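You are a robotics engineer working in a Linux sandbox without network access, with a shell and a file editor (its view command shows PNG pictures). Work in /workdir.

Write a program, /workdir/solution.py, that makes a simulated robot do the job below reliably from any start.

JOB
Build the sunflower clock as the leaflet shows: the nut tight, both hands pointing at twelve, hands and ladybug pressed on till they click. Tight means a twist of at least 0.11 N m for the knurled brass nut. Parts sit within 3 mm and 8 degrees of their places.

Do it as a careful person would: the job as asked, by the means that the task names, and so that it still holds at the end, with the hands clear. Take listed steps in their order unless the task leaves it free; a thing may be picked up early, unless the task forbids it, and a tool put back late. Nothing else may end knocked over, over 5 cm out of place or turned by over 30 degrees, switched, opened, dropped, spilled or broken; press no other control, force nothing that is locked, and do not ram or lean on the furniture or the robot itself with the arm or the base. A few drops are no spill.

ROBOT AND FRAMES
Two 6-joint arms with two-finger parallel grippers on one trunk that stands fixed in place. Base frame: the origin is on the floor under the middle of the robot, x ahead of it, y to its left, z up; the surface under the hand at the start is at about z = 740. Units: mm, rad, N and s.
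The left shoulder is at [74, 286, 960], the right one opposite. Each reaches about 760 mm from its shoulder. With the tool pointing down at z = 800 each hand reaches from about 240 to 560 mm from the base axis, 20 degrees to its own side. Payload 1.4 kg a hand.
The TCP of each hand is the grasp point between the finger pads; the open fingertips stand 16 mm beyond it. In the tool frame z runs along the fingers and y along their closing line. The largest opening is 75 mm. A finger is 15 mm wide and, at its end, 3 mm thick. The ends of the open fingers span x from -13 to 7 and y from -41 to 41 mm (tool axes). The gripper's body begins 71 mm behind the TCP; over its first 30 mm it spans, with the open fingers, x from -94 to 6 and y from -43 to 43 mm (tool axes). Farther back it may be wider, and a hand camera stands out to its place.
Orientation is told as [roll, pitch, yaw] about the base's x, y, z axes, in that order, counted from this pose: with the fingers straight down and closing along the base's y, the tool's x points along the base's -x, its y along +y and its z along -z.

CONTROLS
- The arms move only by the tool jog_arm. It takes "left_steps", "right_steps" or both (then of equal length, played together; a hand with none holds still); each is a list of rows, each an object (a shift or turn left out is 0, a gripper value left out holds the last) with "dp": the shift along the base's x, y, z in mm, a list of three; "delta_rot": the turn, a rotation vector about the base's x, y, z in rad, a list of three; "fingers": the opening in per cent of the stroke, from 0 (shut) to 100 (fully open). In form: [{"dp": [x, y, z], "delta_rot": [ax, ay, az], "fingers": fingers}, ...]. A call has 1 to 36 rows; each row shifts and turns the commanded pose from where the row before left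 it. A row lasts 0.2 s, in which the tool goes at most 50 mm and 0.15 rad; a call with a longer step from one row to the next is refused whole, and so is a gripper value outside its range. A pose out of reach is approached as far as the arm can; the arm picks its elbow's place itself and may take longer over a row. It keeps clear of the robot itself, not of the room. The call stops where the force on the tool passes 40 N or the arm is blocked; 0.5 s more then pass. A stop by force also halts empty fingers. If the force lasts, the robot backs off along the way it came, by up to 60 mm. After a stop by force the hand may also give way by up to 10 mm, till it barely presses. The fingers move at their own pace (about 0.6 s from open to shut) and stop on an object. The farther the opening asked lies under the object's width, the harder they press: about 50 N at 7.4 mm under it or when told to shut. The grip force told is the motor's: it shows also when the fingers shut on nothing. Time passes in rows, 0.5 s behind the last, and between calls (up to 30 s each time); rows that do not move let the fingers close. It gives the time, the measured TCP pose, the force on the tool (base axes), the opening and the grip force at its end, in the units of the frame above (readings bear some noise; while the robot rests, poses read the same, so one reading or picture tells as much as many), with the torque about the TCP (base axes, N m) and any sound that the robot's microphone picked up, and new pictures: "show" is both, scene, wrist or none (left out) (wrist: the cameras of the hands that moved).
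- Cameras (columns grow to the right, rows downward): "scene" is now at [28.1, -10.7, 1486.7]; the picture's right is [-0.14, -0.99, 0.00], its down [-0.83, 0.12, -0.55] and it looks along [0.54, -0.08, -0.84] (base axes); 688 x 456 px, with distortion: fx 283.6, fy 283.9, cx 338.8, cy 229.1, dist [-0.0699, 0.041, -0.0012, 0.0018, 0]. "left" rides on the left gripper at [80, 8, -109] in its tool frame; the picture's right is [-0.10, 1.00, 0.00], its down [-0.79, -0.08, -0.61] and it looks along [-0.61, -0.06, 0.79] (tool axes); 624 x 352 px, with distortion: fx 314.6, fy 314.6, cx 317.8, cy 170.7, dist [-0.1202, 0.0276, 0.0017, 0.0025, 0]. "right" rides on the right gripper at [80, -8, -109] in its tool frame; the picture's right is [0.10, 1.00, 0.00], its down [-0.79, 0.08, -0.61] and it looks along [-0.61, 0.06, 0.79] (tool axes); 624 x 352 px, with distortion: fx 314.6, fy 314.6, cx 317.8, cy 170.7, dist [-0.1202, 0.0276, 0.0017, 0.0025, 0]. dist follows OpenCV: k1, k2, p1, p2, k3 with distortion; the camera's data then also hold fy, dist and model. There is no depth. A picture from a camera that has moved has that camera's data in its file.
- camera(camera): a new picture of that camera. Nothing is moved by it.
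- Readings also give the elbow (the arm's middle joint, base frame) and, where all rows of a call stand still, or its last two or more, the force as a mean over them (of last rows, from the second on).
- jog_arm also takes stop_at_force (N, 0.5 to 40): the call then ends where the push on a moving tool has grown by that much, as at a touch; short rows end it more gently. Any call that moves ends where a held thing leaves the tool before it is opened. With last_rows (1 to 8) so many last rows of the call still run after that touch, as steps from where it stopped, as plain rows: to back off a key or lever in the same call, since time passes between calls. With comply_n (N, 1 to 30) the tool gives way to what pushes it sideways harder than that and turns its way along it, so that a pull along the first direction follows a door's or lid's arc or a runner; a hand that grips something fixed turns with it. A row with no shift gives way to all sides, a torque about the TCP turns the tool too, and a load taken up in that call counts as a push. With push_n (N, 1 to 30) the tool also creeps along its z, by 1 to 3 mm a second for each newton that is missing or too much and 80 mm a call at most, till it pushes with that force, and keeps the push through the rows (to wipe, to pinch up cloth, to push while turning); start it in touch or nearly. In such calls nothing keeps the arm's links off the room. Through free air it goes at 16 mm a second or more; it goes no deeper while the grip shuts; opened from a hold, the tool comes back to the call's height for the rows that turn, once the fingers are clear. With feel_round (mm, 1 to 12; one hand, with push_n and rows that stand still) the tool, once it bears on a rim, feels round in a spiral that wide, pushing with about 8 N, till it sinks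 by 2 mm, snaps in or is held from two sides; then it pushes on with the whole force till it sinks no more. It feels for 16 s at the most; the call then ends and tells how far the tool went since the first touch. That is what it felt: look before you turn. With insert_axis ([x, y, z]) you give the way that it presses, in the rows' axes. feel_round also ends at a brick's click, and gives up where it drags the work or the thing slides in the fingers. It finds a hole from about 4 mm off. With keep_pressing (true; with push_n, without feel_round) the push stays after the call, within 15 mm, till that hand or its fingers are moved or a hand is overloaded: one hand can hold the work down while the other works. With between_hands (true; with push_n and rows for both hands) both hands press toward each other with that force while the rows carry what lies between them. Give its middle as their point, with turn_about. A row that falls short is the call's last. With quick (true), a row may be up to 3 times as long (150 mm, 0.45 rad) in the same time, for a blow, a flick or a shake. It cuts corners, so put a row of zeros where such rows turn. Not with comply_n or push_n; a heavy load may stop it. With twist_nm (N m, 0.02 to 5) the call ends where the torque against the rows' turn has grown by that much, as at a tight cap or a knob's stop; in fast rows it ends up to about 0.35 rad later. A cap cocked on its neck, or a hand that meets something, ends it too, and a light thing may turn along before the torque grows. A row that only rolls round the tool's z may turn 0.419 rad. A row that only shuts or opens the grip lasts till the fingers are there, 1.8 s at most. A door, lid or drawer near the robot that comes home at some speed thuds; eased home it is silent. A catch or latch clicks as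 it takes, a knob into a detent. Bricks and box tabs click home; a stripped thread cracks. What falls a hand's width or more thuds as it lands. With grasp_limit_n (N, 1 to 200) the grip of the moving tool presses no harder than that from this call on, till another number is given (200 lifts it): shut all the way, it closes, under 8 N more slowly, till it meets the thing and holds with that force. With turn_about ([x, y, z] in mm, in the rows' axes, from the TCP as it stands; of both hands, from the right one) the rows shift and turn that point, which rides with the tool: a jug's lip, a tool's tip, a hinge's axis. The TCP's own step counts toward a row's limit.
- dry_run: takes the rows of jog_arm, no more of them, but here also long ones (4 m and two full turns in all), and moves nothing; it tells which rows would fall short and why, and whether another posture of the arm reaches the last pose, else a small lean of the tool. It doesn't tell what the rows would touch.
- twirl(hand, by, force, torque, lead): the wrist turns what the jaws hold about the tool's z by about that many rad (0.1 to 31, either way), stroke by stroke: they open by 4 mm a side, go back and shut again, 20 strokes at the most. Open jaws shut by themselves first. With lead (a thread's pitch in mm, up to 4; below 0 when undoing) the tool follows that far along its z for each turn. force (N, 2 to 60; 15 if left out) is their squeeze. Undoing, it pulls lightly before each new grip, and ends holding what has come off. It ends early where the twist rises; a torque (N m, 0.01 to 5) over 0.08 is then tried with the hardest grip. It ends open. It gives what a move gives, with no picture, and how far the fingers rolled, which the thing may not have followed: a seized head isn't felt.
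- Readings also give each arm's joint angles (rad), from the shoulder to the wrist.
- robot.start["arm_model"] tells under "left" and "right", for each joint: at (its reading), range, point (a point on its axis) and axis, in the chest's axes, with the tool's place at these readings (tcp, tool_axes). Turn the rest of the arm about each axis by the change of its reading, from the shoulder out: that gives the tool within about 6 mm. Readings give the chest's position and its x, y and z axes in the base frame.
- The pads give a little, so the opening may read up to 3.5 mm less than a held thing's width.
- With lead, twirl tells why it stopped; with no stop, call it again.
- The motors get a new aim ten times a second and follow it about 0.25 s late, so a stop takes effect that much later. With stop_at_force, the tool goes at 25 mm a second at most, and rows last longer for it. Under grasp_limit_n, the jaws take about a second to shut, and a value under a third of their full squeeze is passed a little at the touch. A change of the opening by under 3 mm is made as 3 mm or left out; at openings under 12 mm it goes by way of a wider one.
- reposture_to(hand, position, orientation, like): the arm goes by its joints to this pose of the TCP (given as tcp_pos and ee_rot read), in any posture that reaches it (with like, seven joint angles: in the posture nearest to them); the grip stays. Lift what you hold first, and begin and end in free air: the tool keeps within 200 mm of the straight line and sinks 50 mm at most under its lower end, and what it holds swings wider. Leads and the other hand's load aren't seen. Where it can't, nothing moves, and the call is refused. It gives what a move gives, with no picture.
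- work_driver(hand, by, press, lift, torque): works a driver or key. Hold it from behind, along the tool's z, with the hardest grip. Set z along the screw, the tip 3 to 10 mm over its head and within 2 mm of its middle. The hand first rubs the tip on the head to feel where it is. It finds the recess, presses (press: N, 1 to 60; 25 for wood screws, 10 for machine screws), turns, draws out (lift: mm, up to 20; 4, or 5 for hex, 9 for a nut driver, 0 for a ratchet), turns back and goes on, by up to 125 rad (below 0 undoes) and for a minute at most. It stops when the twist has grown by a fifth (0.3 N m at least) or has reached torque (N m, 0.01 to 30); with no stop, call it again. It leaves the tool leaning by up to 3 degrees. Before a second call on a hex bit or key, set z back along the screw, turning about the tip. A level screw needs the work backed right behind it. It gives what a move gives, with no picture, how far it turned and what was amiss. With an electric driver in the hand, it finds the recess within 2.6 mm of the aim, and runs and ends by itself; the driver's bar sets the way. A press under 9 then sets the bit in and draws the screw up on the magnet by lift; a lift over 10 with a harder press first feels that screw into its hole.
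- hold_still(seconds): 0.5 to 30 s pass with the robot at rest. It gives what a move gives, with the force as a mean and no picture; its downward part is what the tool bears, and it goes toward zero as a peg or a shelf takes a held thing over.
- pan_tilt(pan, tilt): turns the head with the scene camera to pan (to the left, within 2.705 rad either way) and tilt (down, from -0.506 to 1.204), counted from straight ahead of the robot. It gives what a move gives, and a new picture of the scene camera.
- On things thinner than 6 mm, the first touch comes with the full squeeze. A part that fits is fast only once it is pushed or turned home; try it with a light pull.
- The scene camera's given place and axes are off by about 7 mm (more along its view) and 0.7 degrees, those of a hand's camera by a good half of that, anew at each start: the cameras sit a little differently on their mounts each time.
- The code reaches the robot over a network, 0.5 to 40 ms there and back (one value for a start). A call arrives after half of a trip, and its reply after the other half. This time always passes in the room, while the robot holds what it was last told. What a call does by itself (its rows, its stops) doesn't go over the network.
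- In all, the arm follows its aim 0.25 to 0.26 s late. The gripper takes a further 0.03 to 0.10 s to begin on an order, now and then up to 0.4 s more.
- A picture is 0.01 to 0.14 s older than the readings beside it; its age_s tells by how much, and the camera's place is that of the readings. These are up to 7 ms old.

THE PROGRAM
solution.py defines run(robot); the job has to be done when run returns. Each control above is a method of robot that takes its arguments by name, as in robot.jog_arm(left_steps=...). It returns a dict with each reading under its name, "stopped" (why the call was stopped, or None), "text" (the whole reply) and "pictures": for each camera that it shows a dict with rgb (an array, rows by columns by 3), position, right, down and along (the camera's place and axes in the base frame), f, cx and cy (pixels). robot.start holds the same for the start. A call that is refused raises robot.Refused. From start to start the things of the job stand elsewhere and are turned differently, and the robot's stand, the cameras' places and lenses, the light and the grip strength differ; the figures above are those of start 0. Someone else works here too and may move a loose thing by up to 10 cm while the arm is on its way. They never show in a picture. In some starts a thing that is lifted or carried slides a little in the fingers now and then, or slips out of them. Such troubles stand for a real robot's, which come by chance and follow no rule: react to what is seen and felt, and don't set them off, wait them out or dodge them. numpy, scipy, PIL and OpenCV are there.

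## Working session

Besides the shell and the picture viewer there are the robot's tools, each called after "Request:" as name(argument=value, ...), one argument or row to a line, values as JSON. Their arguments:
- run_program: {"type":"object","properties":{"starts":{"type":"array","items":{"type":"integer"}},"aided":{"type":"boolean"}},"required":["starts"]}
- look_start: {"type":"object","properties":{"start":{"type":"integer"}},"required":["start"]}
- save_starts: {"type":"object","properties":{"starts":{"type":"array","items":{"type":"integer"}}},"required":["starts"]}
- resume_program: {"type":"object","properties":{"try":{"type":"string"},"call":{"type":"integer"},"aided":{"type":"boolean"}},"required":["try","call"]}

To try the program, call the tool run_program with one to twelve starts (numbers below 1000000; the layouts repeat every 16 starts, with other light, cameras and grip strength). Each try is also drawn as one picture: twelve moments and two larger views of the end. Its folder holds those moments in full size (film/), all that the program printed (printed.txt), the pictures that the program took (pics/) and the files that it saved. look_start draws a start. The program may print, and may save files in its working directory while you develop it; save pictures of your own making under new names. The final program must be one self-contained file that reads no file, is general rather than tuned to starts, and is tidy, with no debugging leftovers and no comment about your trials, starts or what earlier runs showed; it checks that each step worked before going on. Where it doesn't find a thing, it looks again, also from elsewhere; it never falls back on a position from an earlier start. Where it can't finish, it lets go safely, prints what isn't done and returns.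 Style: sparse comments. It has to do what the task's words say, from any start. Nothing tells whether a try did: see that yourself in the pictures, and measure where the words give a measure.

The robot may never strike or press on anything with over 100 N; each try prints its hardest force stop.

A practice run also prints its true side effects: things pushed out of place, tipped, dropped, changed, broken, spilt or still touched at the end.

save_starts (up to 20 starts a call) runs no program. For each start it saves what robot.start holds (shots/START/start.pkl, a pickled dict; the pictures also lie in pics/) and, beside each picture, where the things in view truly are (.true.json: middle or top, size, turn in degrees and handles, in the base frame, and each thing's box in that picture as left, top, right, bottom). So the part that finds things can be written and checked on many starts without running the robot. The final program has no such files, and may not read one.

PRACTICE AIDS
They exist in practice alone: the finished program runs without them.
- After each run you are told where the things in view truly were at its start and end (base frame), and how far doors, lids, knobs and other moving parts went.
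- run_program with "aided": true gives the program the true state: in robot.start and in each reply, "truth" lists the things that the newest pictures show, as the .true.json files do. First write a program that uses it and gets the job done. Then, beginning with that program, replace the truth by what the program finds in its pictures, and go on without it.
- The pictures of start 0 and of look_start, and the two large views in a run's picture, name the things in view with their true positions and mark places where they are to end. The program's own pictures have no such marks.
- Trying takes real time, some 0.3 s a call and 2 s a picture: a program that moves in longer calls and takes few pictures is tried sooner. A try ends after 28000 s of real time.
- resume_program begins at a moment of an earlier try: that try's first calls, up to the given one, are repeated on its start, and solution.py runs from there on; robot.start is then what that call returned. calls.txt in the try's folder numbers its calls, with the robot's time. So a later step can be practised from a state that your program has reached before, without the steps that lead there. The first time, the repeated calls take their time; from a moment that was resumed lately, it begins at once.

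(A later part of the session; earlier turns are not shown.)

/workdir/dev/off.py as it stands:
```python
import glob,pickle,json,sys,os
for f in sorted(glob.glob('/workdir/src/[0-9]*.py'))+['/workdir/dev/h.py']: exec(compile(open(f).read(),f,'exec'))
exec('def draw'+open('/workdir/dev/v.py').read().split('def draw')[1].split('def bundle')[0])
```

Request:
run_program(
  starts=[40,47],
  aided=true,
)

```text
start 40: the program ran to its end; ended at 647 s after 207 calls; force stops 0; side effects: none; picture: runs/037_start40/film.png
truly, at the start (base frame, mm): green clock back middle [485.0, -79.0, 758.0], turned -90.0 degrees; black clock movement middle [531.0, -255.0, 772.0], turned -69.0 degrees; orange petal middle [612.0, 78.0, 747.0], turned 117.0 degrees; yellow petal middle [526.0, 129.0, 747.0], turned -135.0 degrees; yellow petal middle [361.0, 390.0, 747.0], turned -135.0 degrees; yellow petal middle [638.0, 210.0, 747.0], turned 151.0 degrees; yellow petal middle [535.0, 398.0, 747.0], turned -168.0 degrees; orange petal middle [422.0, 146.0, 747.0], turned -17.0 degrees; yellow petal middle [499.0, 217.0, 747.0], turned 85.0 degrees; yellow petal middle [349.0, 199.0, 747.0], turned -97.0 degrees; orange petal middle [695.0, -23.0, 747.0], turned 88.0 degrees; yellow petal middle [449.0, 427.0, 747.0], turned -117.0 degrees; yellow petal middle [675.0, -154.0, 747.0], turned -52.0 degrees; brown clock dial middle [675.0, -415.0, 771.0], turned -80.0 degrees; green leaf middle [375.0, -266.0, 747.0], turned -25.0 degrees; green leaf middle [454.0, -228.0, 747.0], turned -95.0 degrees
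truly, at the end (base frame, mm): green clock back middle [484.0, -79.0, 758.0], turned -90.0 degrees; black clock movement middle [534.0, -79.0, 780.0], turned -91.0 degrees; orange petal middle [533.0, -168.0, 763.0], turned -90.0 degrees; yellow petal middle [526.0, 129.0, 747.0], turned -135.0 degrees; yellow petal middle [361.0, 390.0, 747.0], turned -135.0 degrees; orange petal middle [444.0, -78.0, 763.0], turned -180.0 degrees; yellow petal middle [638.0, 210.0, 747.0], turned 151.0 degrees; yellow petal middle [535.0, 398.0, 747.0], turned -168.0 degrees; orange petal middle [533.0, 10.0, 763.0], turned 90.0 degrees; yellow petal middle [499.0, 217.0, 747.0], turned 85.0 degrees; yellow petal middle [349.0, 199.0, 747.0], turned -97.0 degrees; orange petal middle [695.0, -23.0, 747.0], turned 88.0 degrees; yellow petal middle [449.0, 427.0, 747.0], turned -117.0 degrees; yellow petal middle [675.0, -154.0, 747.0], turned -52.0 degrees; brown clock dial middle [675.0, -415.0, 771.0], turned -80.0 degrees; green leaf middle [375.0, -266.0, 747.0], turned -25.0 degrees
Not done: orange petal, yellow petal, leaf, dial, nut, hour hand, minute hand, ladybug (the orange petal can't be brought to its seat).
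real 1039 s, 207 calls

start 47: the program ran to its end; ended at 1301 s after 653 calls; force stops 0; side effects: sc petal3 on the floor; picture: runs/037_start47/film.png
truly, at the start (base frame, mm): green clock back middle [505.0, -150.0, 758.0], turned -89.0 degrees; black clock movement middle [620.0, -298.0, 772.0], turned -130.0 degrees; orange petal middle [634.0, 219.0, 747.0], turned -136.0 degrees; yellow petal middle [377.0, 43.0, 747.0], turned -41.0 degrees; yellow petal middle [407.0, 350.0, 747.0], turned -39.0 degrees; orange petal middle [463.0, 7.0, 747.0], turned -66.0 degrees; yellow petal middle [383.0, 157.0, 747.0], turned 3.0 degrees; yellow petal middle [402.0, 247.0, 747.0], turned -82.0 degrees; orange petal middle [708.0, 89.0, 747.0], turned -40.0 degrees; yellow petal middle [607.0, 55.0, 747.0], turned 34.0 degrees; yellow petal middle [533.0, 242.0, 747.0], turned 94.0 degrees; orange petal middle [556.0, 144.0, 747.0], turned 105.0 degrees; yellow petal middle [514.0, 361.0, 747.0], turned -163.0 degrees; yellow petal middle [466.0, 134.0, 747.0], turned -124.0 degrees; brown clock dial middle [747.0, -462.0, 771.0], turned -119.0 degrees; green leaf middle [391.0, -318.0, 747.0], turned -71.0 degrees
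truly, at the end (base frame, mm): green clock back middle [419.0, 8.0, 758.0], turned -159.0 degrees; black clock movement middle [436.0, -37.0, 780.0], turned -159.0 degrees; orange petal middle [570.0, -109.0, 747.0], turned 98.0 degrees; yellow petal middle [340.0, -23.0, 760.0], turned 172.0 degrees; yellow petal middle [450.0, 51.0, 763.0], turned 81.0 degrees; orange petal middle [487.0, 28.0, 7.0], turned 14.0 degrees; yellow petal middle [446.0, -107.0, 770.0], turned -69.0 degrees; yellow petal middle [547.0, -71.0, 756.0], turned -157.0 degrees; orange petal middle [461.0, -224.0, 747.0], turned -1.0 degrees; yellow petal middle [351.0, 21.0, 757.0], turned 113.0 degrees; yellow petal middle [525.0, -51.0, 763.0], turned -8.0 degrees; orange petal middle [405.0, 46.0, 763.0], turned 109.0 degrees; yellow petal middle [493.0, 32.0, 763.0], turned 51.0 degrees; yellow petal middle [377.0, -110.0, 761.0], turned -129.0 degrees; brown clock dial middle [747.0, -462.0, 771.0], turned -119.0 degrees; green leaf middle [425.0, 113.0, 762.0], turned 21.0 degrees
Not done: orange petal, yellow petal, dial, nut, hour hand, minute hand, ladybug (the clock isn't where it was).
real 2823 s, 653 calls
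```

View /workdir/runs/037_start47/film.png

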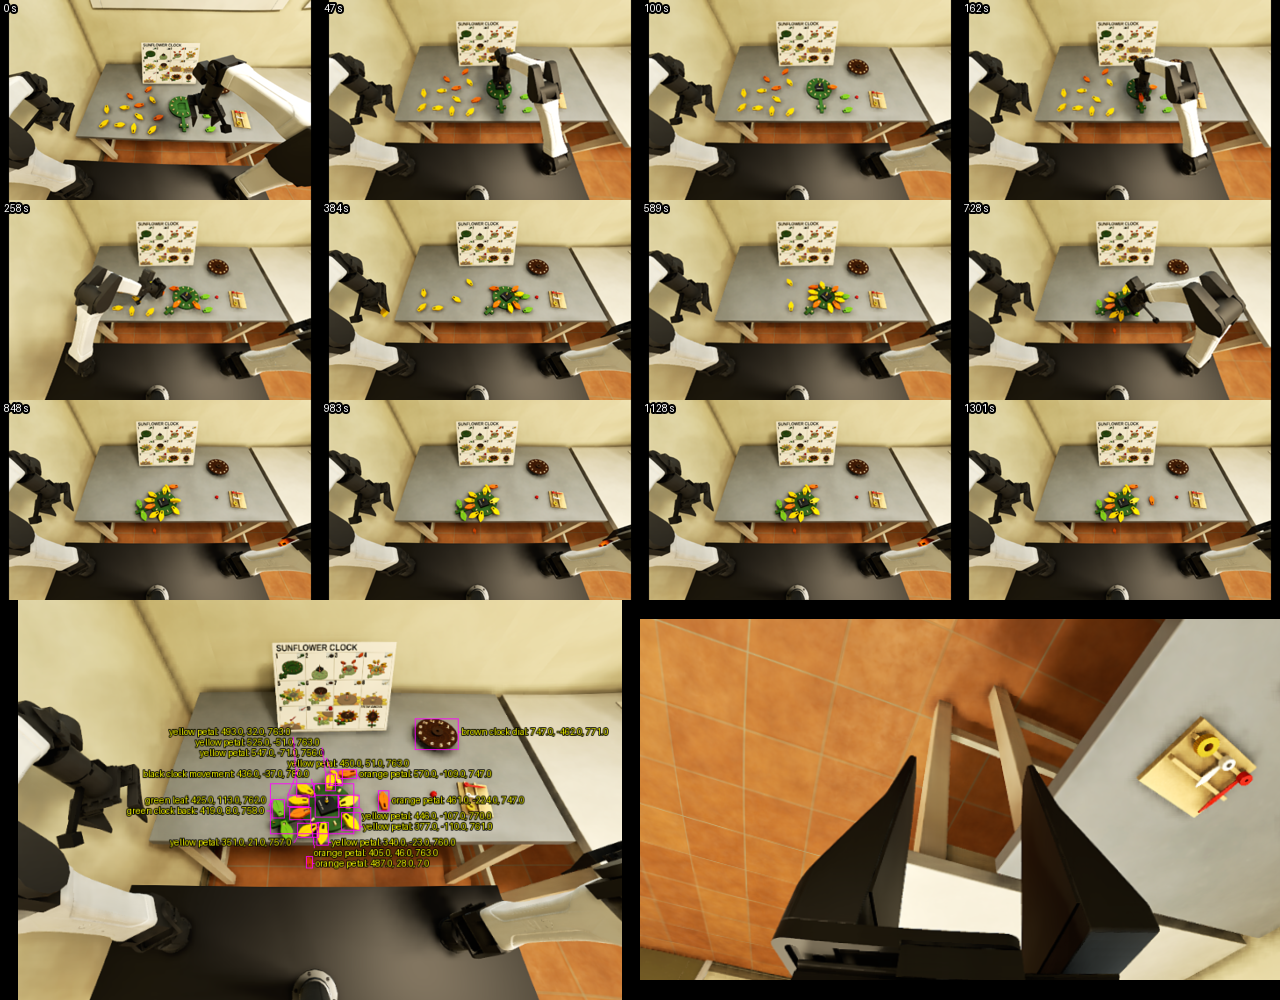

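```bash
cd /workdir && cat dev/lg.sh; grep -E "PLAN|TROUBLE|SLIDE|ASIDE|HUNT|survey|edge" runs/037_start40/log.txt | cut -c1-220; echo; grep -E "PLAN|TROUBLE|SLIDE|ASIDE|HUNT|survey|edge|SLID" runs/037_start47/log.txt | cut -c1-200
```

```text
#!/bin/sh
# lg.sh folder first last [pattern]
awk -v a=${2:-0} -v b=${3:-9999} '{n=substr($1,2)+0} n>=a&&n<=b' /workdir/runs/$1*/log.txt | grep -E "${4:-.}" | cut -c1-${W:-170} | sed 's/  */ /g'
[3] edge 602.0
[5] survey [] [('nut', array([ 383., -383.])), ('hou', array([ 421., -361.])), ('min', array([ 458., -340.])), ('mov', array([ 525., -257.])), ('ora', array([476., 326.])), ('ora', array([401., 148.])), ('ora', array([62
[9] PLAN movement [ 519.7 -256.8] ('right', 0.0, 4.71) seat [0. 0.] via None
[33] PLAN orange petal [470.2 326.1] ('left', 0.0, 0) seat [  0. -68.] via [391.6  70.6]
[38] PLAN orange petal [470.2 326.1] ('left', 0.0, 0) seat [  0. -68.] via [379.4  78.4]
[46] PLAN orange petal [395.2 148.6] ('left', 0.0, 0) seat [  0. -68.] via [379.4 158.4]
[55] PLAN orange petal [377.9  78.6] ('right', 0.0, 3.14) seat [-68.  -0.] via None
[72] PLAN orange petal [392.1 158. ] ('left', 0.25, 0) seat [-0. 68.] via None
[87] PLAN orange petal [615.2  56.1] ('left', -0.5, 3.14) seat [  0. -68.] via [420.6  61.6]
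[96] PLAN orange petal [420.   62.5] ('right', 0.0, 3.14) seat [  0. -68.] via None
[112] PLAN orange petal [681.5 -33.8] None seat [68.  0.] via None
[112] TROUBLE the orange petal can't be brought to its seat
[117] survey [] [('nut', array([ 375., -383.])), ('hou', array([ 413., -361.])), ('min', array([ 450., -340.])), ('ora', array([686., -47.])), ('yel', array([368., 403.])), ('yel', array([346., 218.])), ('yel', array([45
[117] PLAN orange petal [685.6 -46.9] None seat [68.  0.] via None
[117] TROUBLE the orange petal can't be brought to its seat
[121] survey [('orange petal', 1)] [('nut', array([ 375., -383.])), ('hou', array([ 413., -361.])), ('min', array([ 450., -340.])), ('yel', array([368., 403.])), ('yel', array([346., 218.])), ('yel', array([451., 441.]))
[122] HUNT orange petal [685.6 -25.7 755. ] 0
[122] PLAN orange petal [690.8 -45.2] None seat [68.  0.] via None
[122] TROUBLE the orange petal can't be brought to its seat
[130] survey [('orange petal', 1)] [('nut', array([ 375., -383.])), ('hou', array([ 413., -361.])), ('min', array([ 450., -340.])), ('yel', array([368., 403.])), ('yel', array([533., 143.])), ('yel', array([346., 218.]))
[131] HUNT orange petal [692. -24. 755.] 0
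[131] PLAN orange petal [692.4 -44.5] None seat [68.  0.] via None
[131] TROUBLE the orange petal can't be brought to its seat
[139] survey [('orange petal', 1)] [('nut', array([ 375., -379.])), ('hou', array([ 413., -357.])), ('min', array([ 450., -336.])), ('yel', array([368., 403.])), ('yel', array([533., 143.])), ('yel', array([453., 443.]))
[140] HUNT orange petal [693.6 -23.3 755. ] 0
[140] PLAN orange petal [690.9 -45.1] None seat [68.  0.] via None
[140] TROUBLE the orange petal can't be brought to its seat
[148] survey [('orange petal', 1)] [('nut', array([ 375., -383.])), ('hou', array([ 413., -361.])), ('min', array([ 450., -340.])), ('yel', array([368., 403.])), ('yel', array([533., 143.])), ('yel', array([453., 443.]))
[149] HUNT orange petal [692.  -23.8 755. ] 0
[149] PLAN orange petal [690.9 -45. ] None seat [68.  0.] via None
[149] TROUBLE the orange petal can't be brought to its seat
[157] survey [('orange petal', 1)] [('nut', array([ 375., -379.])), ('hou', array([ 413., -357.])), ('min', array([ 450., -336.])), ('yel', array([368., 403.])), ('yel', array([533., 143.])), ('yel', array([346., 218.]))
[158] HUNT orange petal [692.3 -23.8 755. ] 0
[158] PLAN orange petal [690.6 -45.2] None seat [68.  0.] via None
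[158] TROUBLE the orange petal can't be brought to its seat
[166] survey [('orange petal', 1)] [('nut', array([ 375., -383.])), ('hou', array([ 413., -361.])), ('min', array([ 450., -340.])), ('yel', array([368., 403.])), ('yel', array([346., 218.])), ('yel', array([533., 143.]))
[167] HUNT orange petal [692. -24. 755.] 0
[167] PLAN orange petal [691.4 -44.8] None seat [68.  0.] via None
[167] TROUBLE the orange petal can't be brought to its seat
[175] survey [('orange petal', 1)] [('nut', array([ 375., -383.])), ('hou', array([ 413., -361.])), ('min', array([ 450., -340.])), ('yel', array([368., 403.])), ('yel', array([346., 218.])), ('yel', array([533., 143.]))
[176] HUNT orange petal [692.6 -23.5 755. ] 0
[176] PLAN orange petal [690.7 -44.9] None seat [68.  0.] via None
[176] TROUBLE the orange petal can't be brought to its seat
[184] survey [('orange petal', 1)] [('nut', array([ 375., -379.])), ('hou', array([ 413., -357.])), ('min', array([ 450., -336.])), ('yel', array([368., 403.])), ('yel', array([346., 218.])), ('yel', array([533., 143.]))
[185] HUNT orange petal [692.  -23.7 755. ] 0
[185] PLAN orange petal [690.8 -45.6] None seat [68.  0.] via None
[185] TROUBLE the orange petal can't be brought to its seat
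[193] survey [('orange petal', 1)] [('nut', array([ 375., -383.])), ('hou', array([ 413., -361.])), ('min', array([ 450., -340.])), ('yel', array([368., 403.])), ('yel', array([346., 218.])), ('yel', array([533., 143.]))
[194] HUNT orange petal [692.1 -24.4 755. ] 0
[194] PLAN orange petal [691.  -45.2] None seat [68.  0.] via None
[194] TROUBLE the orange petal can't be brought to its seat
[202] survey [('orange petal', 1)] [('nut', array([ 375., -383.])), ('hou', array([ 413., -361.])), ('min', array([ 450., -340.])), ('yel', array([368., 403.])), ('yel', array([533., 143.])), ('yel', array([346., 218.]))
[203] HUNT orange petal [692.3 -24.  755. ] 0
[203] PLAN orange petal [691.4 -44.7] None seat [68.  0.] via None
[203] TROUBLE the orange petal can't be brought to its seat

[3] edge 510.0
[5] survey [] [('nut', array([ 423., -489.])), ('hou', array([ 465., -501.])), ('min', array([ 506., -511.])), ('mov', array([ 603., -290.])), ('ora', array([441.,  31.])), ('ora', array([638., 241.])
[9] PLAN movement [ 597.8 -291.4] ('right', 0.25, 4.71) seat [0. 0.] via None
[10] PLAN movement [ 610.9 -293.3] ('right', -0.35, 0.0) seat [0. 0.] via None
[34] PLAN orange petal [435.8  29.1] ('right', 0.0, 3.14) seat [  0. -68.] via None
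[53] PLAN orange petal [633.3 239.1] ('left', -0.5, 3.14) seat [-68.  -0.] via [460.6   1.6]
[58] PLAN orange petal [633.3 239.1] ('left', -0.5, 3.14) seat [-68.  -0.] via [440.6 -38.4]
[59] PLAN orange petal [545.8 129.1] ('left', -0.2, 3.14) seat [-0. 68.] via [440.6 -38.4]
[67] PLAN orange petal [441.2 -39.5] ('right', 0.0, 3.14) seat [-68.  -0.] via None
[91] PLAN orange petal [645.7 234.2] ('left', -0.63, 3.14) seat [-0. 68.] via [460.6   1.6]
[102] PLAN orange petal [456.5   6.7] ('right', 0.25, 3.14) seat [-0. 68.] via None
[118] PLAN orange petal [673.3 104.1] ('left', -0.85, 0) seat [68.  0.] via [408.8 -20. ]
[118] SLIDE [-81.  -37.8  -1.8  -0.3   0.6 -51.6]
[127] PLAN orange petal [673.3 104.1] ('left', -0.85, 0) seat [68.  0.] via [479.4  -1.6]
[137] PLAN orange petal [479.7  -2.9] ('right', 0.0, 0) seat [68.  0.] via None
[160] PLAN yellow petal [354.2  56.9] ('right', 0.0, 3.14) seat [-34.  -58.9] via None
[182] PLAN yellow petal [345.8 161.6] ('right', 0.25, 3.14) seat [ 58.9 -34. ] via None
[196] PLAN yellow petal [527.3 222.8] ('left', -0.35, 3.14) seat [-58.9  34. ] via None
[203] TROUBLE the yellow petal can't be brought to its seat as it is held
[207] survey [] [('nut', array([ 427., -493.])), ('hou', array([ 469., -505.])), ('min', array([ 510., -515.])), ('yel', array([578.,  43.])), ('yel', array([471., 148.])), ('yel', array([391., 268.])
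[211] PLAN yellow petal [525.6 368.1] ('left', 0.0, 3.14) seat [ 34.  -58.9] via [420.6  21.6]
[219] PLAN yellow petal [378.1 360.6] ('left', 0.0, 0) seat [ 34.  -58.9] via [379.4 138.4]
[227] PLAN yellow petal [471.5 151.3] ('right', -0.5, 3.14) seat [ 34.  -58.9] via None
[252] PLAN yellow petal [417.6  23.8] ('right', -0.2, 0) seat [-34.   58.9] via None
[285] PLAN yellow petal [370.  142.7] ('right', 0.0, 0) seat [-58.9  34. ] via None
[290]    SLID 1.8 px
[301] PLAN yellow petal [504.  -13.2] ('right', -0.35, 0) seat [34.  58.9] via None
[306]    SLID 1.7 px
[318] PLAN yellow petal [384.6 283. ] ('left', 0.0, 0) seat [58.9 34. ] via [388.8  40. ]
[327] PLAN yellow petal [388.3  40.2] ('right', -0.2, 0) seat [58.9 34. ] via None
[342] PLAN yellow petal [576.8  51. ] ('left', -0.5, -1.57) seat [-58.9 -34. ] via [420.6  21.6]
[344] PLAN yellow petal [584.7  43. ] ('right', -0.75, 0) seat [-58.9 -34. ] via [420.6  21.6]
[354] PLAN yellow petal [420.2  20.5] ('right', 0.0, 3.14) seat [-58.9 -34. ] via None
[368] PLAN leaf [ 366.8 -298.2] ('right', 0.0, 0) seat [-145.   19.] via None
[383] PLAN leaf [ 486.8 -340.7] None seat [-145.  -19.] via None
[383] SLIDE [-15.   13.1  -3.1  -0.1  -0.1  -0. ]
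[391] PLAN leaf [ 486.8 -340.7] ('right', 0.0, 3.14) seat [-145.  -19.] via None
[392] PLAN leaf [ 471.1 -292.1] ('right', -0.35, 3.14) seat [-145.  -19.] via None
[397] TROUBLE the clock isn't where it was
[401] survey [] [('nut', array([ 419., -489.])), ('hou', array([ 461., -501.])), ('min', array([ 502., -511.])), ('dia', array([ 720., -450.])), ('lad', array([ 466., -392.]))]
[405] PLAN leaf [ 428.1 -246.2] ('right', 0.0, 3.14) seat [-145.  -19.] via None
[419] PLAN dial [ 719.8 -450.2] ('right', -0.85, 0.0) seat [0. 0.] via [ 470. -260.]
[421] PLAN orange petal [ 454.4 -106. ] ('right', 0.0, 0) seat [68.  0.] via None
[427] TROUBLE the clock isn't where it was
[431] survey [] [('nut', array([ 415., -489.])), ('hou', array([ 457., -501.])), ('min', array([ 498., -511.])), ('yel', array([352., -26.])), ('dia', array([ 716., -450.])), ('lad', array([ 463., -39
[432]    SLID 1.7 px
[435] PLAN orange petal [ 429.1 -220.4] ('right', 0.0, 0) seat [68.  0.] via None
[440] TROUBLE the clock isn't where it was
[444] survey [] [('nut', array([ 415., -489.])), ('hou', array([ 457., -501.])), ('min', array([ 498., -511.])), ('yel', array([352., -26.])), ('dia', array([ 716., -450.])), ('lad', array([ 463., -39
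[448] PLAN orange petal [ 428.3 -221.3] ('right', 0.0, 0) seat [68.  0.] via None
[454] TROUBLE the clock isn't where it was
[458] survey [] [('nut', array([ 415., -489.])), ('hou', array([ 457., -501.])), ('min', array([ 498., -511.])), ('yel', array([352., -26.])), ('dia', array([ 716., -450.])), ('lad', array([ 462., -39
[462] PLAN orange petal [ 426.1 -221.2] ('right', 0.0, 0) seat [68.  0.] via None
[469]    SLID 3.9 px
[487]    SLID 8.0 px
[489] TROUBLE the clock isn't where it was
[493] survey [] [('nut', array([ 419., -489.])), ('hou', array([ 461., -501.])), ('min', array([ 502., -511.])), ('yel', array([352., -26.])), ('dia', array([ 720., -450.])), ('lad', array([ 466., -39
[497] PLAN orange petal [ 428.7 -219.9] ('right', 0.0, 0) seat [68.  0.] via None
[503] TROUBLE the clock isn't where it was
[507] survey [] [('nut', array([ 415., -489.])), ('hou', array([ 457., -501.])), ('min', array([ 498., -511.])), ('yel', array([352., -26.])), ('dia', array([ 716., -450.])), ('lad', array([ 463., -39
[511] PLAN orange petal [ 427.7 -221.1] ('right', 0.0, 0) seat [68.  0.] via None
[533] TROUBLE the clock isn't where it was
[537] survey [] [('nut', array([ 415., -489.])), ('hou', array([ 457., -501.])), ('min', array([ 498., -511.])), ('yel', array([352., -26.])), ('dia', array([ 716., -450.])), ('lad', array([ 463., -39
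[538]    SLID 4.1 px
[541] PLAN orange petal [ 427.4 -222.9] ('right', 0.0, 0) seat [68.  0.] via None
[561] TROUBLE the clock isn't where it was
[565] survey [] [('nut', array([ 419., -489.])), ('hou', array([ 461., -501.])), ('min', array([ 502., -511.])), ('yel', array([352., -26.])), ('dia', array([ 716., -450.])), ('lad', array([ 465., -39
[566]    SLID 2.1 px
[569] PLAN orange petal [ 424.9 -221.1] ('right', 0.0, 0) seat [68.  0.] via None
[575] TROUBLE the clock isn't where it was
[579] survey [] [('nut', array([ 415., -489.])), ('hou', array([ 457., -501.])), ('min', array([ 498., -511.])), ('yel', array([352., -26.])), ('dia', array([ 716., -450.])), ('lad', array([ 463., -39
[583] PLAN orange petal [ 426.7 -221. ] ('right', 0.0, 0) seat [68.  0.] via None
[590] TROUBLE the clock isn't where it was
[594] survey [] [('nut', array([ 415., -489.])), ('hou', array([ 457., -501.])), ('min', array([ 498., -511.])), ('yel', array([352., -26.])), ('dia', array([ 716., -450.])), ('lad', array([ 463., -39
[598] PLAN orange petal [ 426.4 -220.2] ('right', 0.0, 0) seat [68.  0.] via None
[618] TROUBLE the clock isn't where it was
[622] survey [] [('nut', array([ 409., -501.])), ('hou', array([ 453., -501.])), ('min', array([ 495., -501.])), ('yel', array([352., -26.])), ('dia', array([ 716., -450.])), ('lad', array([ 463., -39
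[626] PLAN orange petal [ 425.5 -223.1] ('right', 0.0, 0) seat [68.  0.] via None
[632] TROUBLE the clock isn't where it was
[636] survey [] [('nut', array([ 415., -489.])), ('hou', array([ 457., -501.])), ('min', array([ 498., -511.])), ('yel', array([352., -26.])), ('dia', array([ 716., -450.])), ('lad', array([ 463., -39
[640] PLAN orange petal [ 427.5 -221.2] ('right', 0.0, 0) seat [68.  0.] via None
[646] TROUBLE the clock isn't where it was
```

```bash
cd /workdir && dev/lg.sh 037_start47 383 402; python dev/calls.py 037_start47 383 399; cat dev/pk.py dev/ld.py dev/calls.py
```

```text
[383] clock 0.68 298 [-0.3 0.5 0.7 -0. 0.1 0. ]
[383] settled leaf 0.71 60 [ 0.1 -0.3 -0.2 0. 6.7 0.2]
[383] PLAN leaf [ 486.8 -340.7] None seat [-145. -19.] via None
[383] SLIDE [-15. 13.1 -3.1 -0.1 -0.1 -0. ]
[384] clock 0.72 550 [ 0. 1.1 -1.6 0.2 0.3 0.2]
[385] clock 0.62 446 [ 0.5 -0.7 -1.2 -0.1 0. -0.1]
[391] clock 0.64 481 [ 0. 0.5 0.6 0.2 0.3 -0.3]
[391] settled orange petal 0.00 0 [ 0. -0. -0. 0. 6.9 0. ]
[391] settled orange petal 0.14 11 [-0.1 -0.2 -0. 0.3 9.3 2.4]
[391] settled orange petal 0.17 12 [-1.3 -1.2 -0.3 -0.7 13.1 0.9]
[391] settled orange petal 0.85 68 [-0.2 0.1 0.1 0.1 10.2 -0.5]
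[391] settled orange petal 0.77 43 [0.6 0.4 0.3 0. 2.3 0.8]
[391] settled yellow petal 0.82 51 [-0.2 0.3 0.2 0.3 6.4 0.7]
[391] settled yellow petal 0.68 28 [ 0.1 -0. 0.1 0.1 3.7 0.8]
[391] settled yellow petal 0.93 45 [ 0.3 -0.2 0.1 0.2 3.9 1.6]
[391] settled yellow petal 1.00 92 [-0.2 0.2 0.3 -0.4 6.3 -0.3]
[391] settled yellow petal 1.00 29 [ 0.1 -0.1 0. -0. 5.8 -0.6]
[391] settled yellow petal 0.65 20 [-0. -0.3 0.1 -0. 4.9 0.2]
[391] settled yellow petal 0.95 60 [0. 0.1 0.1 0.2 6.8 0.3]
[391] settled yellow petal 1.00 10 [-0.3 -0. 0. 0. 6. 0.2]
[391] settled leaf 0.00 0 [ 0. -0. -0. 0. 6.9 0. ]
[391] PLAN leaf [ 486.8 -340.7] ('right', 0.0, 3.14) seat [-145. -19.] via None
[392] leaf 0.43 0.86 77 [ 49.9 -10.7 0. 0.2 0.2 164.6]
[392] PLAN leaf [ 471.1 -292.1] ('right', -0.35, 3.14) seat [-145. -19.] via None
[393] leaf 0.89 0.42 66 [-0.1 -1.9 -0.1 0. 0.2 -0.3]
[394] leaf 0.88 57 [-0.1 -0.3 -0.9 0. 0.1 0.6]
[395] miss [ 0.5 0.7 1.1 0.2 0.1 -0. ]
[396] leaf 0.86 43 [-1.2 -0.2 0.2 -0.1 0.4 -0.1]
[397] clock 0.04 26 [-1.9 -2.6 -1.2 -0. -0. 0.5]
[397] TROUBLE the clock isn't where it was
[401] survey [] [('nut', array([ 419., -489.])), ('hou', array([ 461., -501.])), ('min', array([ 502., -511.])), ('dia', array([ 720., -450.])), ('lad', array([ 466., -39
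[402] leaf 0.99 49 [-0.1 0.4 -0.2 -0. -0.5 -0.5]
383 r 4 [ 3.3  2.5 48.6] [419.0, -39.9, 813.1] [-0.023, -0.051, 0.648] F [0.0, -0.7, -1.5] w 51.7   P
384 r 15 [  72.1 -157.9   39. ] [491.8, -194.3, 853.7] [0.019, -0.056, -0.923] F [0.7, 0.1, -0.8] w 67.7   P
385 r 5 [ -9.9  12.6 -69.6] [488.5, -183.3, 798.6] [0.035, -0.051, -0.913] F [-0.1, 0.3, 0.2] w 67.7   P
386 r 4 [ -4.2   0.7 -23.7] [484.3, -183.3, 775.3] [0.035, -0.051, -0.913] F [-1.0, -0.5, 0.4] w 67.7   
387 r 1 [0 0 0] [484.0, -183.5, 774.7] [0.033, -0.051, -0.913] F [-2.0, 0.1, 1.7] w 55.1   
388 r 3 [-0.7 18.8 -1.3] [484.2, -173.7, 775.7] [0.01, -0.077, -0.913] F [-2.7, -3.4, 2.0] w 55.1   
389 r 3 [  5.  -10.4   9.7] [484.2, -175.3, 777.2] [0.009, -0.079, -0.915] F [-2.2, -1.3, -0.5] w 55.1   
390 r 1 [0 0 0] [485.6, -174.5, 777.4] [0.014, -0.08, -0.915] F [0.5, -0.1, -0.8] w 71.1   
391 r 4 [ 3.9 -0.2 49.4] [485.9, -174.9, 818.1] [0.018, -0.082, -0.916] F [0.1, -0.4, -0.4] w 71.1   P
392 r 6 [   6.5 -161.7   14.4] [495.2, -335.2, 833.6] [0.024, -0.059, -1.115] F [0.4, -0.2, -0.1] w 52.0   P
393 r 25 [-6.7 -0.7 -1. ] [488.5, -339.1, 834.5] [-0.012, -0.297, 1.775] F [2.6, -0.5, -0.7] w 52.0   P
394 r 5 [ -6.2  10.1 -64.7] [485.5, -329.0, 781.1] [-0.014, -0.295, 1.777] F [0.1, -0.8, 1.0] w 52.0   P
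395 r 4 [ -1.2   4.4 -22.2] [483.9, -324.2, 758.0] [-0.014, -0.305, 1.782] F [0.1, -0.9, 2.1] w 52.0   
396 r 2 [0 0 0] [484.4, -324.2, 757.9] [-0.016, -0.305, 1.78] F [-0.2, 0.2, 1.6] w 34.6   P
397 r 19 [-131.8  231.5   63.5] [347.8, -91.6, 812.9] [-0.002, -0.393, 0.648] F [0.7, -0.4, -0.6] w 34.6 thud  P
398 r 2 [-1.  -0.9 -2.8] [347.4, -91.4, 812.5] [-0.004, -0.393, 0.649] F [1.4, 0.8, -0.1] w 34.6   
399 r 4 [ 0.9  1.1 34.7] [345.8, -92.5, 840.8] [-0.009, -0.393, 0.653] F [0.0, 0.9, -0.6] w 34.6   
# pk.py folder calls [cols] [scale] [gamma]
import sys,glob;sys.path.insert(0,'/workdir/dev');import rec,cv2,numpy as np
d=glob.glob('/workdir/runs/'+sys.argv[1]+'*')[0];L=rec.load(d)
spec=sys.argv[2];cols=int(sys.argv[3]) if len(sys.argv)>3 else 3;sc=float(sys.argv[4]) if len(sys.argv)>4 else 1;g=float(sys.argv[5]) if len(sys.argv)>5 else 1
want=set()
for s in spec.split(','):
    a=list(map(int,s.split(':')));want|=set(range(a[0],a[1]+1,*a[2:])) if len(a)>1 else {a[0]}
ims=[]
for n,tag,name,kw,o in L:
    if name=='note' or n not in want: continue
    for k,p in rec.unpack(o)['pictures'].items():
        im=(255*(p['rgb'][:,:,::-1]/255.)**g).astype(np.uint8)
        if k!='scene': im=cv2.rotate(im,1)
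        im=cv2.resize(im,None,fx=sc,fy=sc,interpolation=cv2.INTER_CUBIC if sc>1 else cv2.INTER_AREA)
        cv2.putText(im,'%d %s'%(n,k[0]),(4,16),0,.55,(0,255,255),2);ims.append(im)
h=max(i.shape[0] for i in ims);w=max(i.shape[1] for i in ims)
ims=[cv2.copyMakeBorder(i,0,h-i.shape[0],0,w-i.shape[1],0) for i in ims]
while len(ims)%cols: ims.append(np.zeros_like(ims[0]))
cv2.imwrite('/workdir/view/s.png',np.vstack([np.hstack(ims[k:k+cols]) for k in range(0,len(ims),cols)]))
exec(open('/workdir/dev/off.py').read())
def load(name):
    global LOG,FOLDER
    FOLDER=glob.glob('/workdir/runs/'+name+'*')[0];LOG=rec.load(FOLDER)
def state(n):
    "job as at the last snapshot at or before call n, arms at call n"
    import io
    k,o=[(k,o) for k,t,name,kw,o in LOG if name=='note' and kw=='job' and k<=n][-1]
    J=Un(io.BytesIO(o)).load()
    for m,t,name,kw,o in LOG:
        if name!='note' and k<=m<=n:
            r=rec.unpack(o) if m==n else o
            for a in J.arms:
                upgrade(a)
                a.take(r)
    return J
def arm_of(J): return [a for a in J.arms if a.side in a.reply['pictures']][0]
# calls.py folder a b
exec(open('/workdir/dev/ld.py').read())
load(sys.argv[1]);a,b=map(int,sys.argv[2:4])
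for n,t,name,kw,o in LOG:
    if name!='note' and a<=n<=b:
        s='left' if 'left_steps' in kw else 'right';rows=kw.get(s+'_steps',[])
        print(n,s[0],len(rows),np.sum([r.get('dp',[0,0,0]) for r in rows],0),o[s+'_tcp_pos'],o[s+'_ee_rot'],'F',o[s+'_contact_force'],'w',o[s+'_width'],o.get('heard',''),str(o.get('stopped') or '')[:90],'P'*len(o['pictures']))
```

```bash
cd /workdir && python dev/pk.py 037_start47 390,391,392,393,394,395,396,397 2 1 1 2>&1 | tail -3
```

```text
(no output)
```

View /workdir/view/s.png

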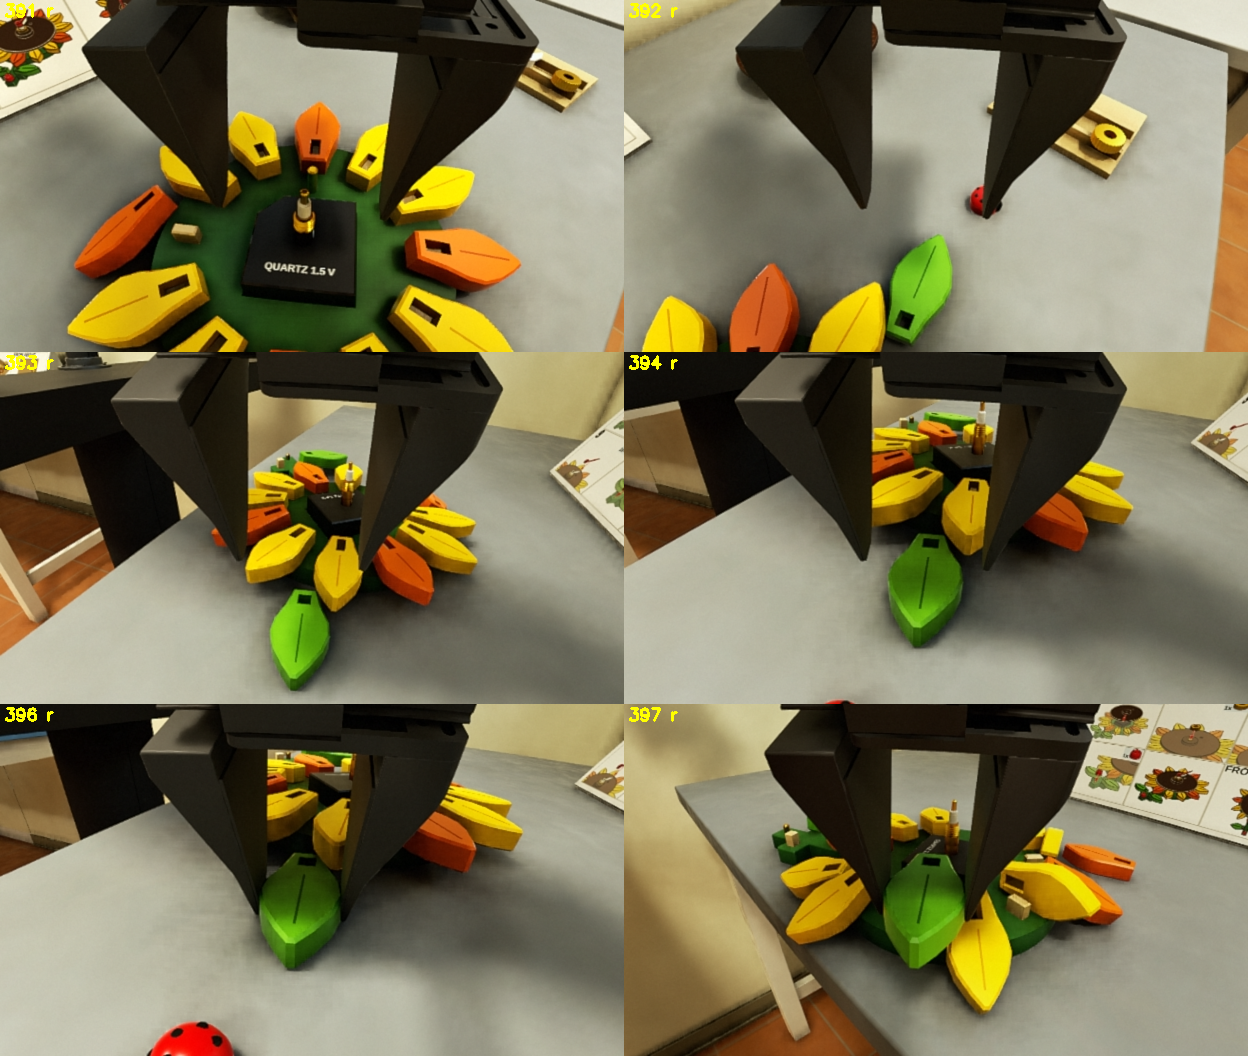

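```bash
cd /workdir && dev/lg.sh 037_start47 118 160 | cut -c1-130; python dev/pk.py 037_start47 160,207,331,358,384,385 3 0.68 1
```

```text
[118] clock 0.70 230 [ 1.6 0.5 1.4 0. -0.2 0. ]
[118] settled orange petal 0.87 86 [ 2.3 -0.5 -0.5 0.3 9. 0.3]
[118] PLAN orange petal [673.3 104.1] ('left', -0.85, 0) seat [68. 0.] via [408.8 -20. ]
[118] SLIDE [-81. -37.8 -1.8 -0.3 0.6 -51.6]
[119] clock 0.76 382 [-0.1 -2.6 -1.2 -0.2 0.7 0.4]
[120] clock 0.63 304 [-1.4 0. -1.1 0. 0.2 0.1]
[127] clock 0.54 263 [ 0.6 0.4 0.1 -0. -0.3 0.6]
[127] settled orange petal 0.97 76 [-0.3 0.7 0.4 -0. 9.7 0.4]
[127] settled orange petal 0.00 0 [-0. -0. -0. -0. 6.9 0. ]
[127] settled orange petal 0.05 3 [-0.1 -0.1 -0. 0.2 7.9 1.5]
[127] settled orange petal 0.23 17 [-1.8 1.9 -2.8 2.3 17.4 4.4]
[127] PLAN orange petal [673.3 104.1] ('left', -0.85, 0) seat [68. 0.] via [479.4 -1.6]
[129] yellow petal 0.46 0.87 74 [ 37.2 7.8 -1.2 0.4 -0.3 -159.6]
[129] orange petal 0.74 0.47 39 [ 2.8 2.7 0.4 -0. 0.1 -7.1]
[129] orange petal 0.45 0.73 39 [ 34.9 -1.8 1.2 -0.2 -0. 173.3]
[129] orange petal 0.73 0.46 38 [ 0.5 0.3 -0.3 0. 0.1 -0.1]
[131] orange petal 0.89 30 [10.1 1.4 -0.8 -0. 0.4 -0. ]
[132] miss [ 0.1 0.2 -0.1 0.1 0.2 0.3]
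[133] orange petal 0.91 25 [ 1.4 1.5 0.3 -0. 0.4 -3. ]
[134] orange petal 0.78 16 [ 0.1 -0.3 -0.7 0.1 -1.2 0.6]
[134] orange petal 0.78 17 [ 1.4 -0.3 -0.9 0. -2.1 0.3]
[134] orange petal 0.27 7 [ 0.1 0.1 0.2 -0. 0.4 -0.4]
[134] orange petal 0.35 11 [-0.2 -0.1 1.1 -0. 3.1 0. ]
[137] yellow petal 0.26 0.39 14 [ 36.2 3. -2.4 0. 0. -173.6]
[137] orange petal 0.98 0.45 38 [ 2. -0. -0.3 -0.1 -0. -1.2]
[137] PLAN orange petal [479.7 -2.9] ('right', 0.0, 0) seat [68. 0.] via None
[139] yellow petal 0.87 0.33 73 [ 0.7 -0.4 -0.1 -0. 0. 4.9]
[139] orange petal 1.00 0.37 80 [-7.6 -1.8 0.5 0. -0.1 1.3]
[140] orange petal 0.96 84 [-1.9 -0.6 1.1 0.1 -0.1 -0.2]
[142] miss [-0. -2.7 -2.9 -0.5 0.2 0.1]
[143] orange petal 0.87 65 [-0.4 -0.4 -0. 0.1 0. 1.5]
[144] clock 0.81 128 [-0.9 1. -0.1 -0.1 0.1 0.1]
[144] orange petal 0.88 65 [-0.1 -0.1 0.2 -0. 0.3 0.1]
[144] over [ 1.2 -2.7 26.6 -0.2 0.4 0. ]
[145] clock 0.85 137 [ 0.9 -0.6 -0.8 -0. -0.1 -0.2]
[145] orange petal 0.86 64 [-0.1 -0.1 0.2 -0.1 0.3 0. ]
[145] hover [-1.2 0.9 20.6 -0. 0.2 -0. ]
[147] aimed [0. 0.] [-1.3 -0.4 9.6 -0.7 0.4 -0. ]
[149] landed 11.0 [-0.7 0.6 9.4] [-0.4 0.4 7.9 -0.4 0.1 -0. ] [-2.0, -0.8, 3.0] 
[151] clock 0.82 136 [-0.2 -0.3 1.3 0.1 0. 0.1]
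[151] orange petal 0.86 65 [-0. -0.1 -0. 0. 0.8 0.2]
[151] hover [-1.2 -1. 13.3 -0.3 0.1 0.1]
[154] aimed [0.5 0. ] [ 1.7 0.8 11.2 -0.2 -0.4 0.1]
[156] landed None [0.7 0.5 8. ] [-0.4 -0.7 -0.7 -0.5 0.2 0.2] [-3.9, -0.1, 2.1] 
[158] orange petal 0.72 55 [-0.1 -0.1 0. 0.1 1. 0.2]
[158] orange petal 0.72 55 [-0.1 -0.1 -0.1 0.1 1.2 0.1]
[158] orange petal 0.72 53 [ 0.9 -0.2 -4. 0.2 -9.2 0.3]
[158] orange petal 0.73 55 [-0.7 -0.1 5. 0.1 12.3 0.2]
[158] bedded [ 0.4 0.8 0.4 -0.3 0.1 0.1]
[160] clock 0.87 122 [ 0.4 0.2 0.4 0.2 -0. 0.2]
[160] settled orange petal 0.90 81 [0.3 0.5 0.1 0. 2. 0. ]
[160] PLAN yellow petal [354.2 56.9] ('right', 0.0, 3.14) seat [-34. -58.9] via None
```

View /workdir/view/s.png

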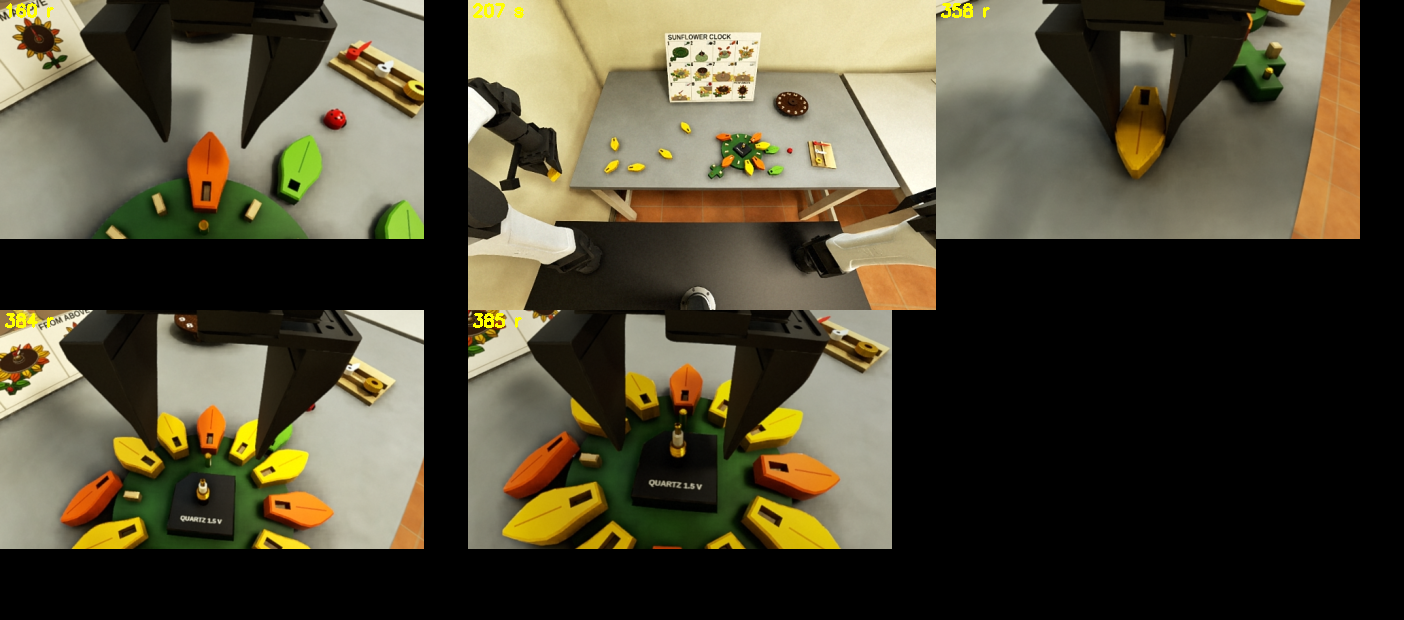

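```bash
cd /workdir && dev/lg.sh 037_start47 102 118 | cut -c1-130; python dev/calls.py 037_start47 107 127; python dev/pk.py 037_start47 108:127 3 0.85 1
```

```text
[102] yellow petal 0.98 0.40 38 [ -4.7 7.1 -1.7 -0. 0. -11.3]
[102] orange petal 0.88 0.40 49 [ 2.5 -0.5 -1.7 0. 0. -0.4]
[102] PLAN orange petal [456.5 6.7] ('right', 0.25, 3.14) seat [-0. 68.] via None
[104] yellow petal 0.13 0.23 18 [ 42.3 2.7 -0.1 0. 0. -173.3]
[104] orange petal 1.00 0.29 100 [ 8.4 3.6 2. -0. -0. 0.9]
[105] orange petal 1.00 93 [ 1.4 1.9 -0.9 -0.2 -0. 0.1]
[106] miss [ 1.1 -0.1 -1.4 -0.1 -0.1 -0.1]
[107] orange petal 0.52 38 [-1.6 -0.5 0. 0. 0. 0.3]
[108] clock 0.71 222 [ 2.6 3.2 -0.2 0.2 -0.5 0. ]
[108] orange petal 0.56 42 [0.1 0.1 0.5 0. 0.3 0.7]
[108] orange petal 0.71 55 [ 0.6 0. 2.9 -0.1 1.6 0.9]
[108] orange petal 0.49 35 [-0.3 -0.1 2.2 0.1 4.5 1.1]
[108] orange petal 0.61 50 [ 0.6 0. -2.1 -0. -4.4 0.9]
[108] over [-6.3 2.4 32. 0.6 0.1 -0.1]
[109] clock 0.64 150 [-0.1 -0.8 0. 0.1 -0.4 -0.2]
[109] orange petal 0.59 44 [ 0.1 0.1 0.8 -0. 0.8 0.7]
[109] orange petal 0.68 51 [ 0.1 0. 2.6 -0. 3.6 0.7]
[109] orange petal 0.57 41 [-0.4 -0. 5.6 -0. 11.4 0.9]
[109] orange petal 0.60 46 [ 0.7 0.1 -2.4 -0.1 -5.1 0.8]
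[109] hover [ 1.8 2.6 16.3 0.8 0.4 0.1]
[112] aimed [0. 0.] [ 0.9 0.1 10.6 0.4 1. 0.1]
[114] landed None [ 1.4 -1. 7.2] [ 1.4 -0.8 3.8 0.1 0.9 0.2] [-3.8, -0.7, 4.8] 
[116] orange petal 0.53 39 [-0.2 0.3 0.2 -0. -0.1 -0.7]
[116] orange petal 0.58 45 [-0.4 0.5 4.5 -0.1 7. -0.6]
[116] orange petal 0.50 32 [-0.4 0.1 1.2 -0. 2.5 -0.2]
[116] orange petal 0.58 48 [-0.4 0.6 1.2 -0. 1.5 -0.5]
[116] bedded [ 2.1 -1.7 3.6 -0.1 0.7 0.2]
[118] clock 0.70 230 [ 1.6 0.5 1.4 0. -0.2 0. ]
[118] settled orange petal 0.87 86 [ 2.3 -0.5 -0.5 0.3 9. 0.3]
[118] PLAN orange petal [673.3 104.1] ('left', -0.85, 0) seat [68. 0.] via [408.8 -20. ]
[118] SLIDE [-81. -37.8 -1.8 -0.3 0.6 -51.6]
107 r 2 [0 0 0] [447.8, 36.9, 758.6] [0.035, 0.223, -1.086] F [-0.2, -1.1, 1.4] w 31.5   P
108 r 8 [109.3 -95.   54.7] [552.5, -58.3, 809.9] [0.031, 0.229, -1.607] F [-2.7, -0.9, 0.0] w 31.5   P
109 r 3 [ -3.3  10.9 -18.3] [550.6, -47.9, 794.3] [0.033, 0.227, -1.601] F [-3.0, -1.7, 0.4] w 31.5   P
110 r 1 [ 7.9 -0.8  8.3] [557.7, -47.5, 795.6] [0.066, 0.225, -1.593] F [3.5, 1.1, -1.7] w 31.5   
111 r 1 [-3.2 -0.1  0.7] [554.6, -48.4, 795.8] [0.05, 0.22, -1.597] F [0.1, -0.3, 0.0] w 31.5   
112 r 2 [ -3.4  -1.  -15. ] [553.1, -48.5, 788.6] [0.042, 0.217, -1.599] F [-5.3, -1.3, 0.6] w 31.5   
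113 r 1 [ 0.2  0.5 -3.3] [554.1, -48.0, 785.2] [0.045, 0.218, -1.597] F [-0.1, -1.0, 2.5] w 31.5   
114 r 4 [ -5.1  -4.9 -19.9] [553.9, -48.0, 781.9] [0.047, 0.218, -1.597] F [-3.8, -0.7, 4.8] w 31.5   
115 r 3 [-3.9 -3.2 -7.3] [554.6, -48.2, 779.9] [0.049, 0.216, -1.597] F [0.8, 0.5, 4.3] w 31.3   
116 r 6 [13.8  9.6 30.8] [555.1, -48.1, 781.8] [0.051, 0.222, -1.597] F [-1.2, -0.4, 0.6] w 31.3   P
117 r 1 [0 0 0] [555.5, -47.7, 781.9] [0.053, 0.222, -1.597] F [0.0, -0.5, -0.4] w 49.3   
118 r 4 [ 3.2  1.3 51.3] [556.8, -47.2, 824.6] [0.065, 0.227, -1.595] F [-1.7, -0.5, -0.9] w 49.3   P
119 r 15 [ -1.5 -96.4  31.5] [555.4, -138.7, 856.6] [0.002, -0.269, -0.045] F [-0.7, -0.3, -0.8] w 68.4   P
120 r 5 [ -4.6  -4.3 -71.8] [555.0, -143.4, 800.0] [0.0, -0.255, -0.04] F [-0.7, 1.2, 0.7] w 68.4   P
121 r 4 [  0.1  -0.1 -23.2] [555.5, -143.2, 779.2] [-0.004, -0.249, -0.038] F [0.7, -0.1, 1.0] w 68.4   
122 r 2 [ 0.3  0.3 -0.9] [555.4, -143.3, 776.3] [-0.005, -0.248, -0.038] F [0.3, -0.7, 0.2] w 68.4   
123 r 1 [0 0 0] [555.6, -143.5, 775.8] [-0.005, -0.248, -0.038] F [0.7, 1.0, 1.0] w 55.1   
124 r 16 [-74.4 -40.6   6.9] [484.8, -184.1, 776.8] [0.052, -0.26, -0.952] F [4.5, 0.9, 0.6] w 55.1   
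125 r 2 [6.4 1.9 1.9] [484.6, -183.9, 777.3] [0.05, -0.258, -0.948] F [-1.8, -0.5, -0.8] w 55.1   
126 r 1 [0 0 0] [485.0, -183.9, 778.6] [0.05, -0.258, -0.948] F [-1.5, 0.2, -0.3] w 63.2   
127 r 4 [ 2.7  0.9 48.4] [485.3, -184.3, 817.9] [0.04, -0.255, -0.944] F [0.3, 0.6, -0.5] w 63.2   P
```

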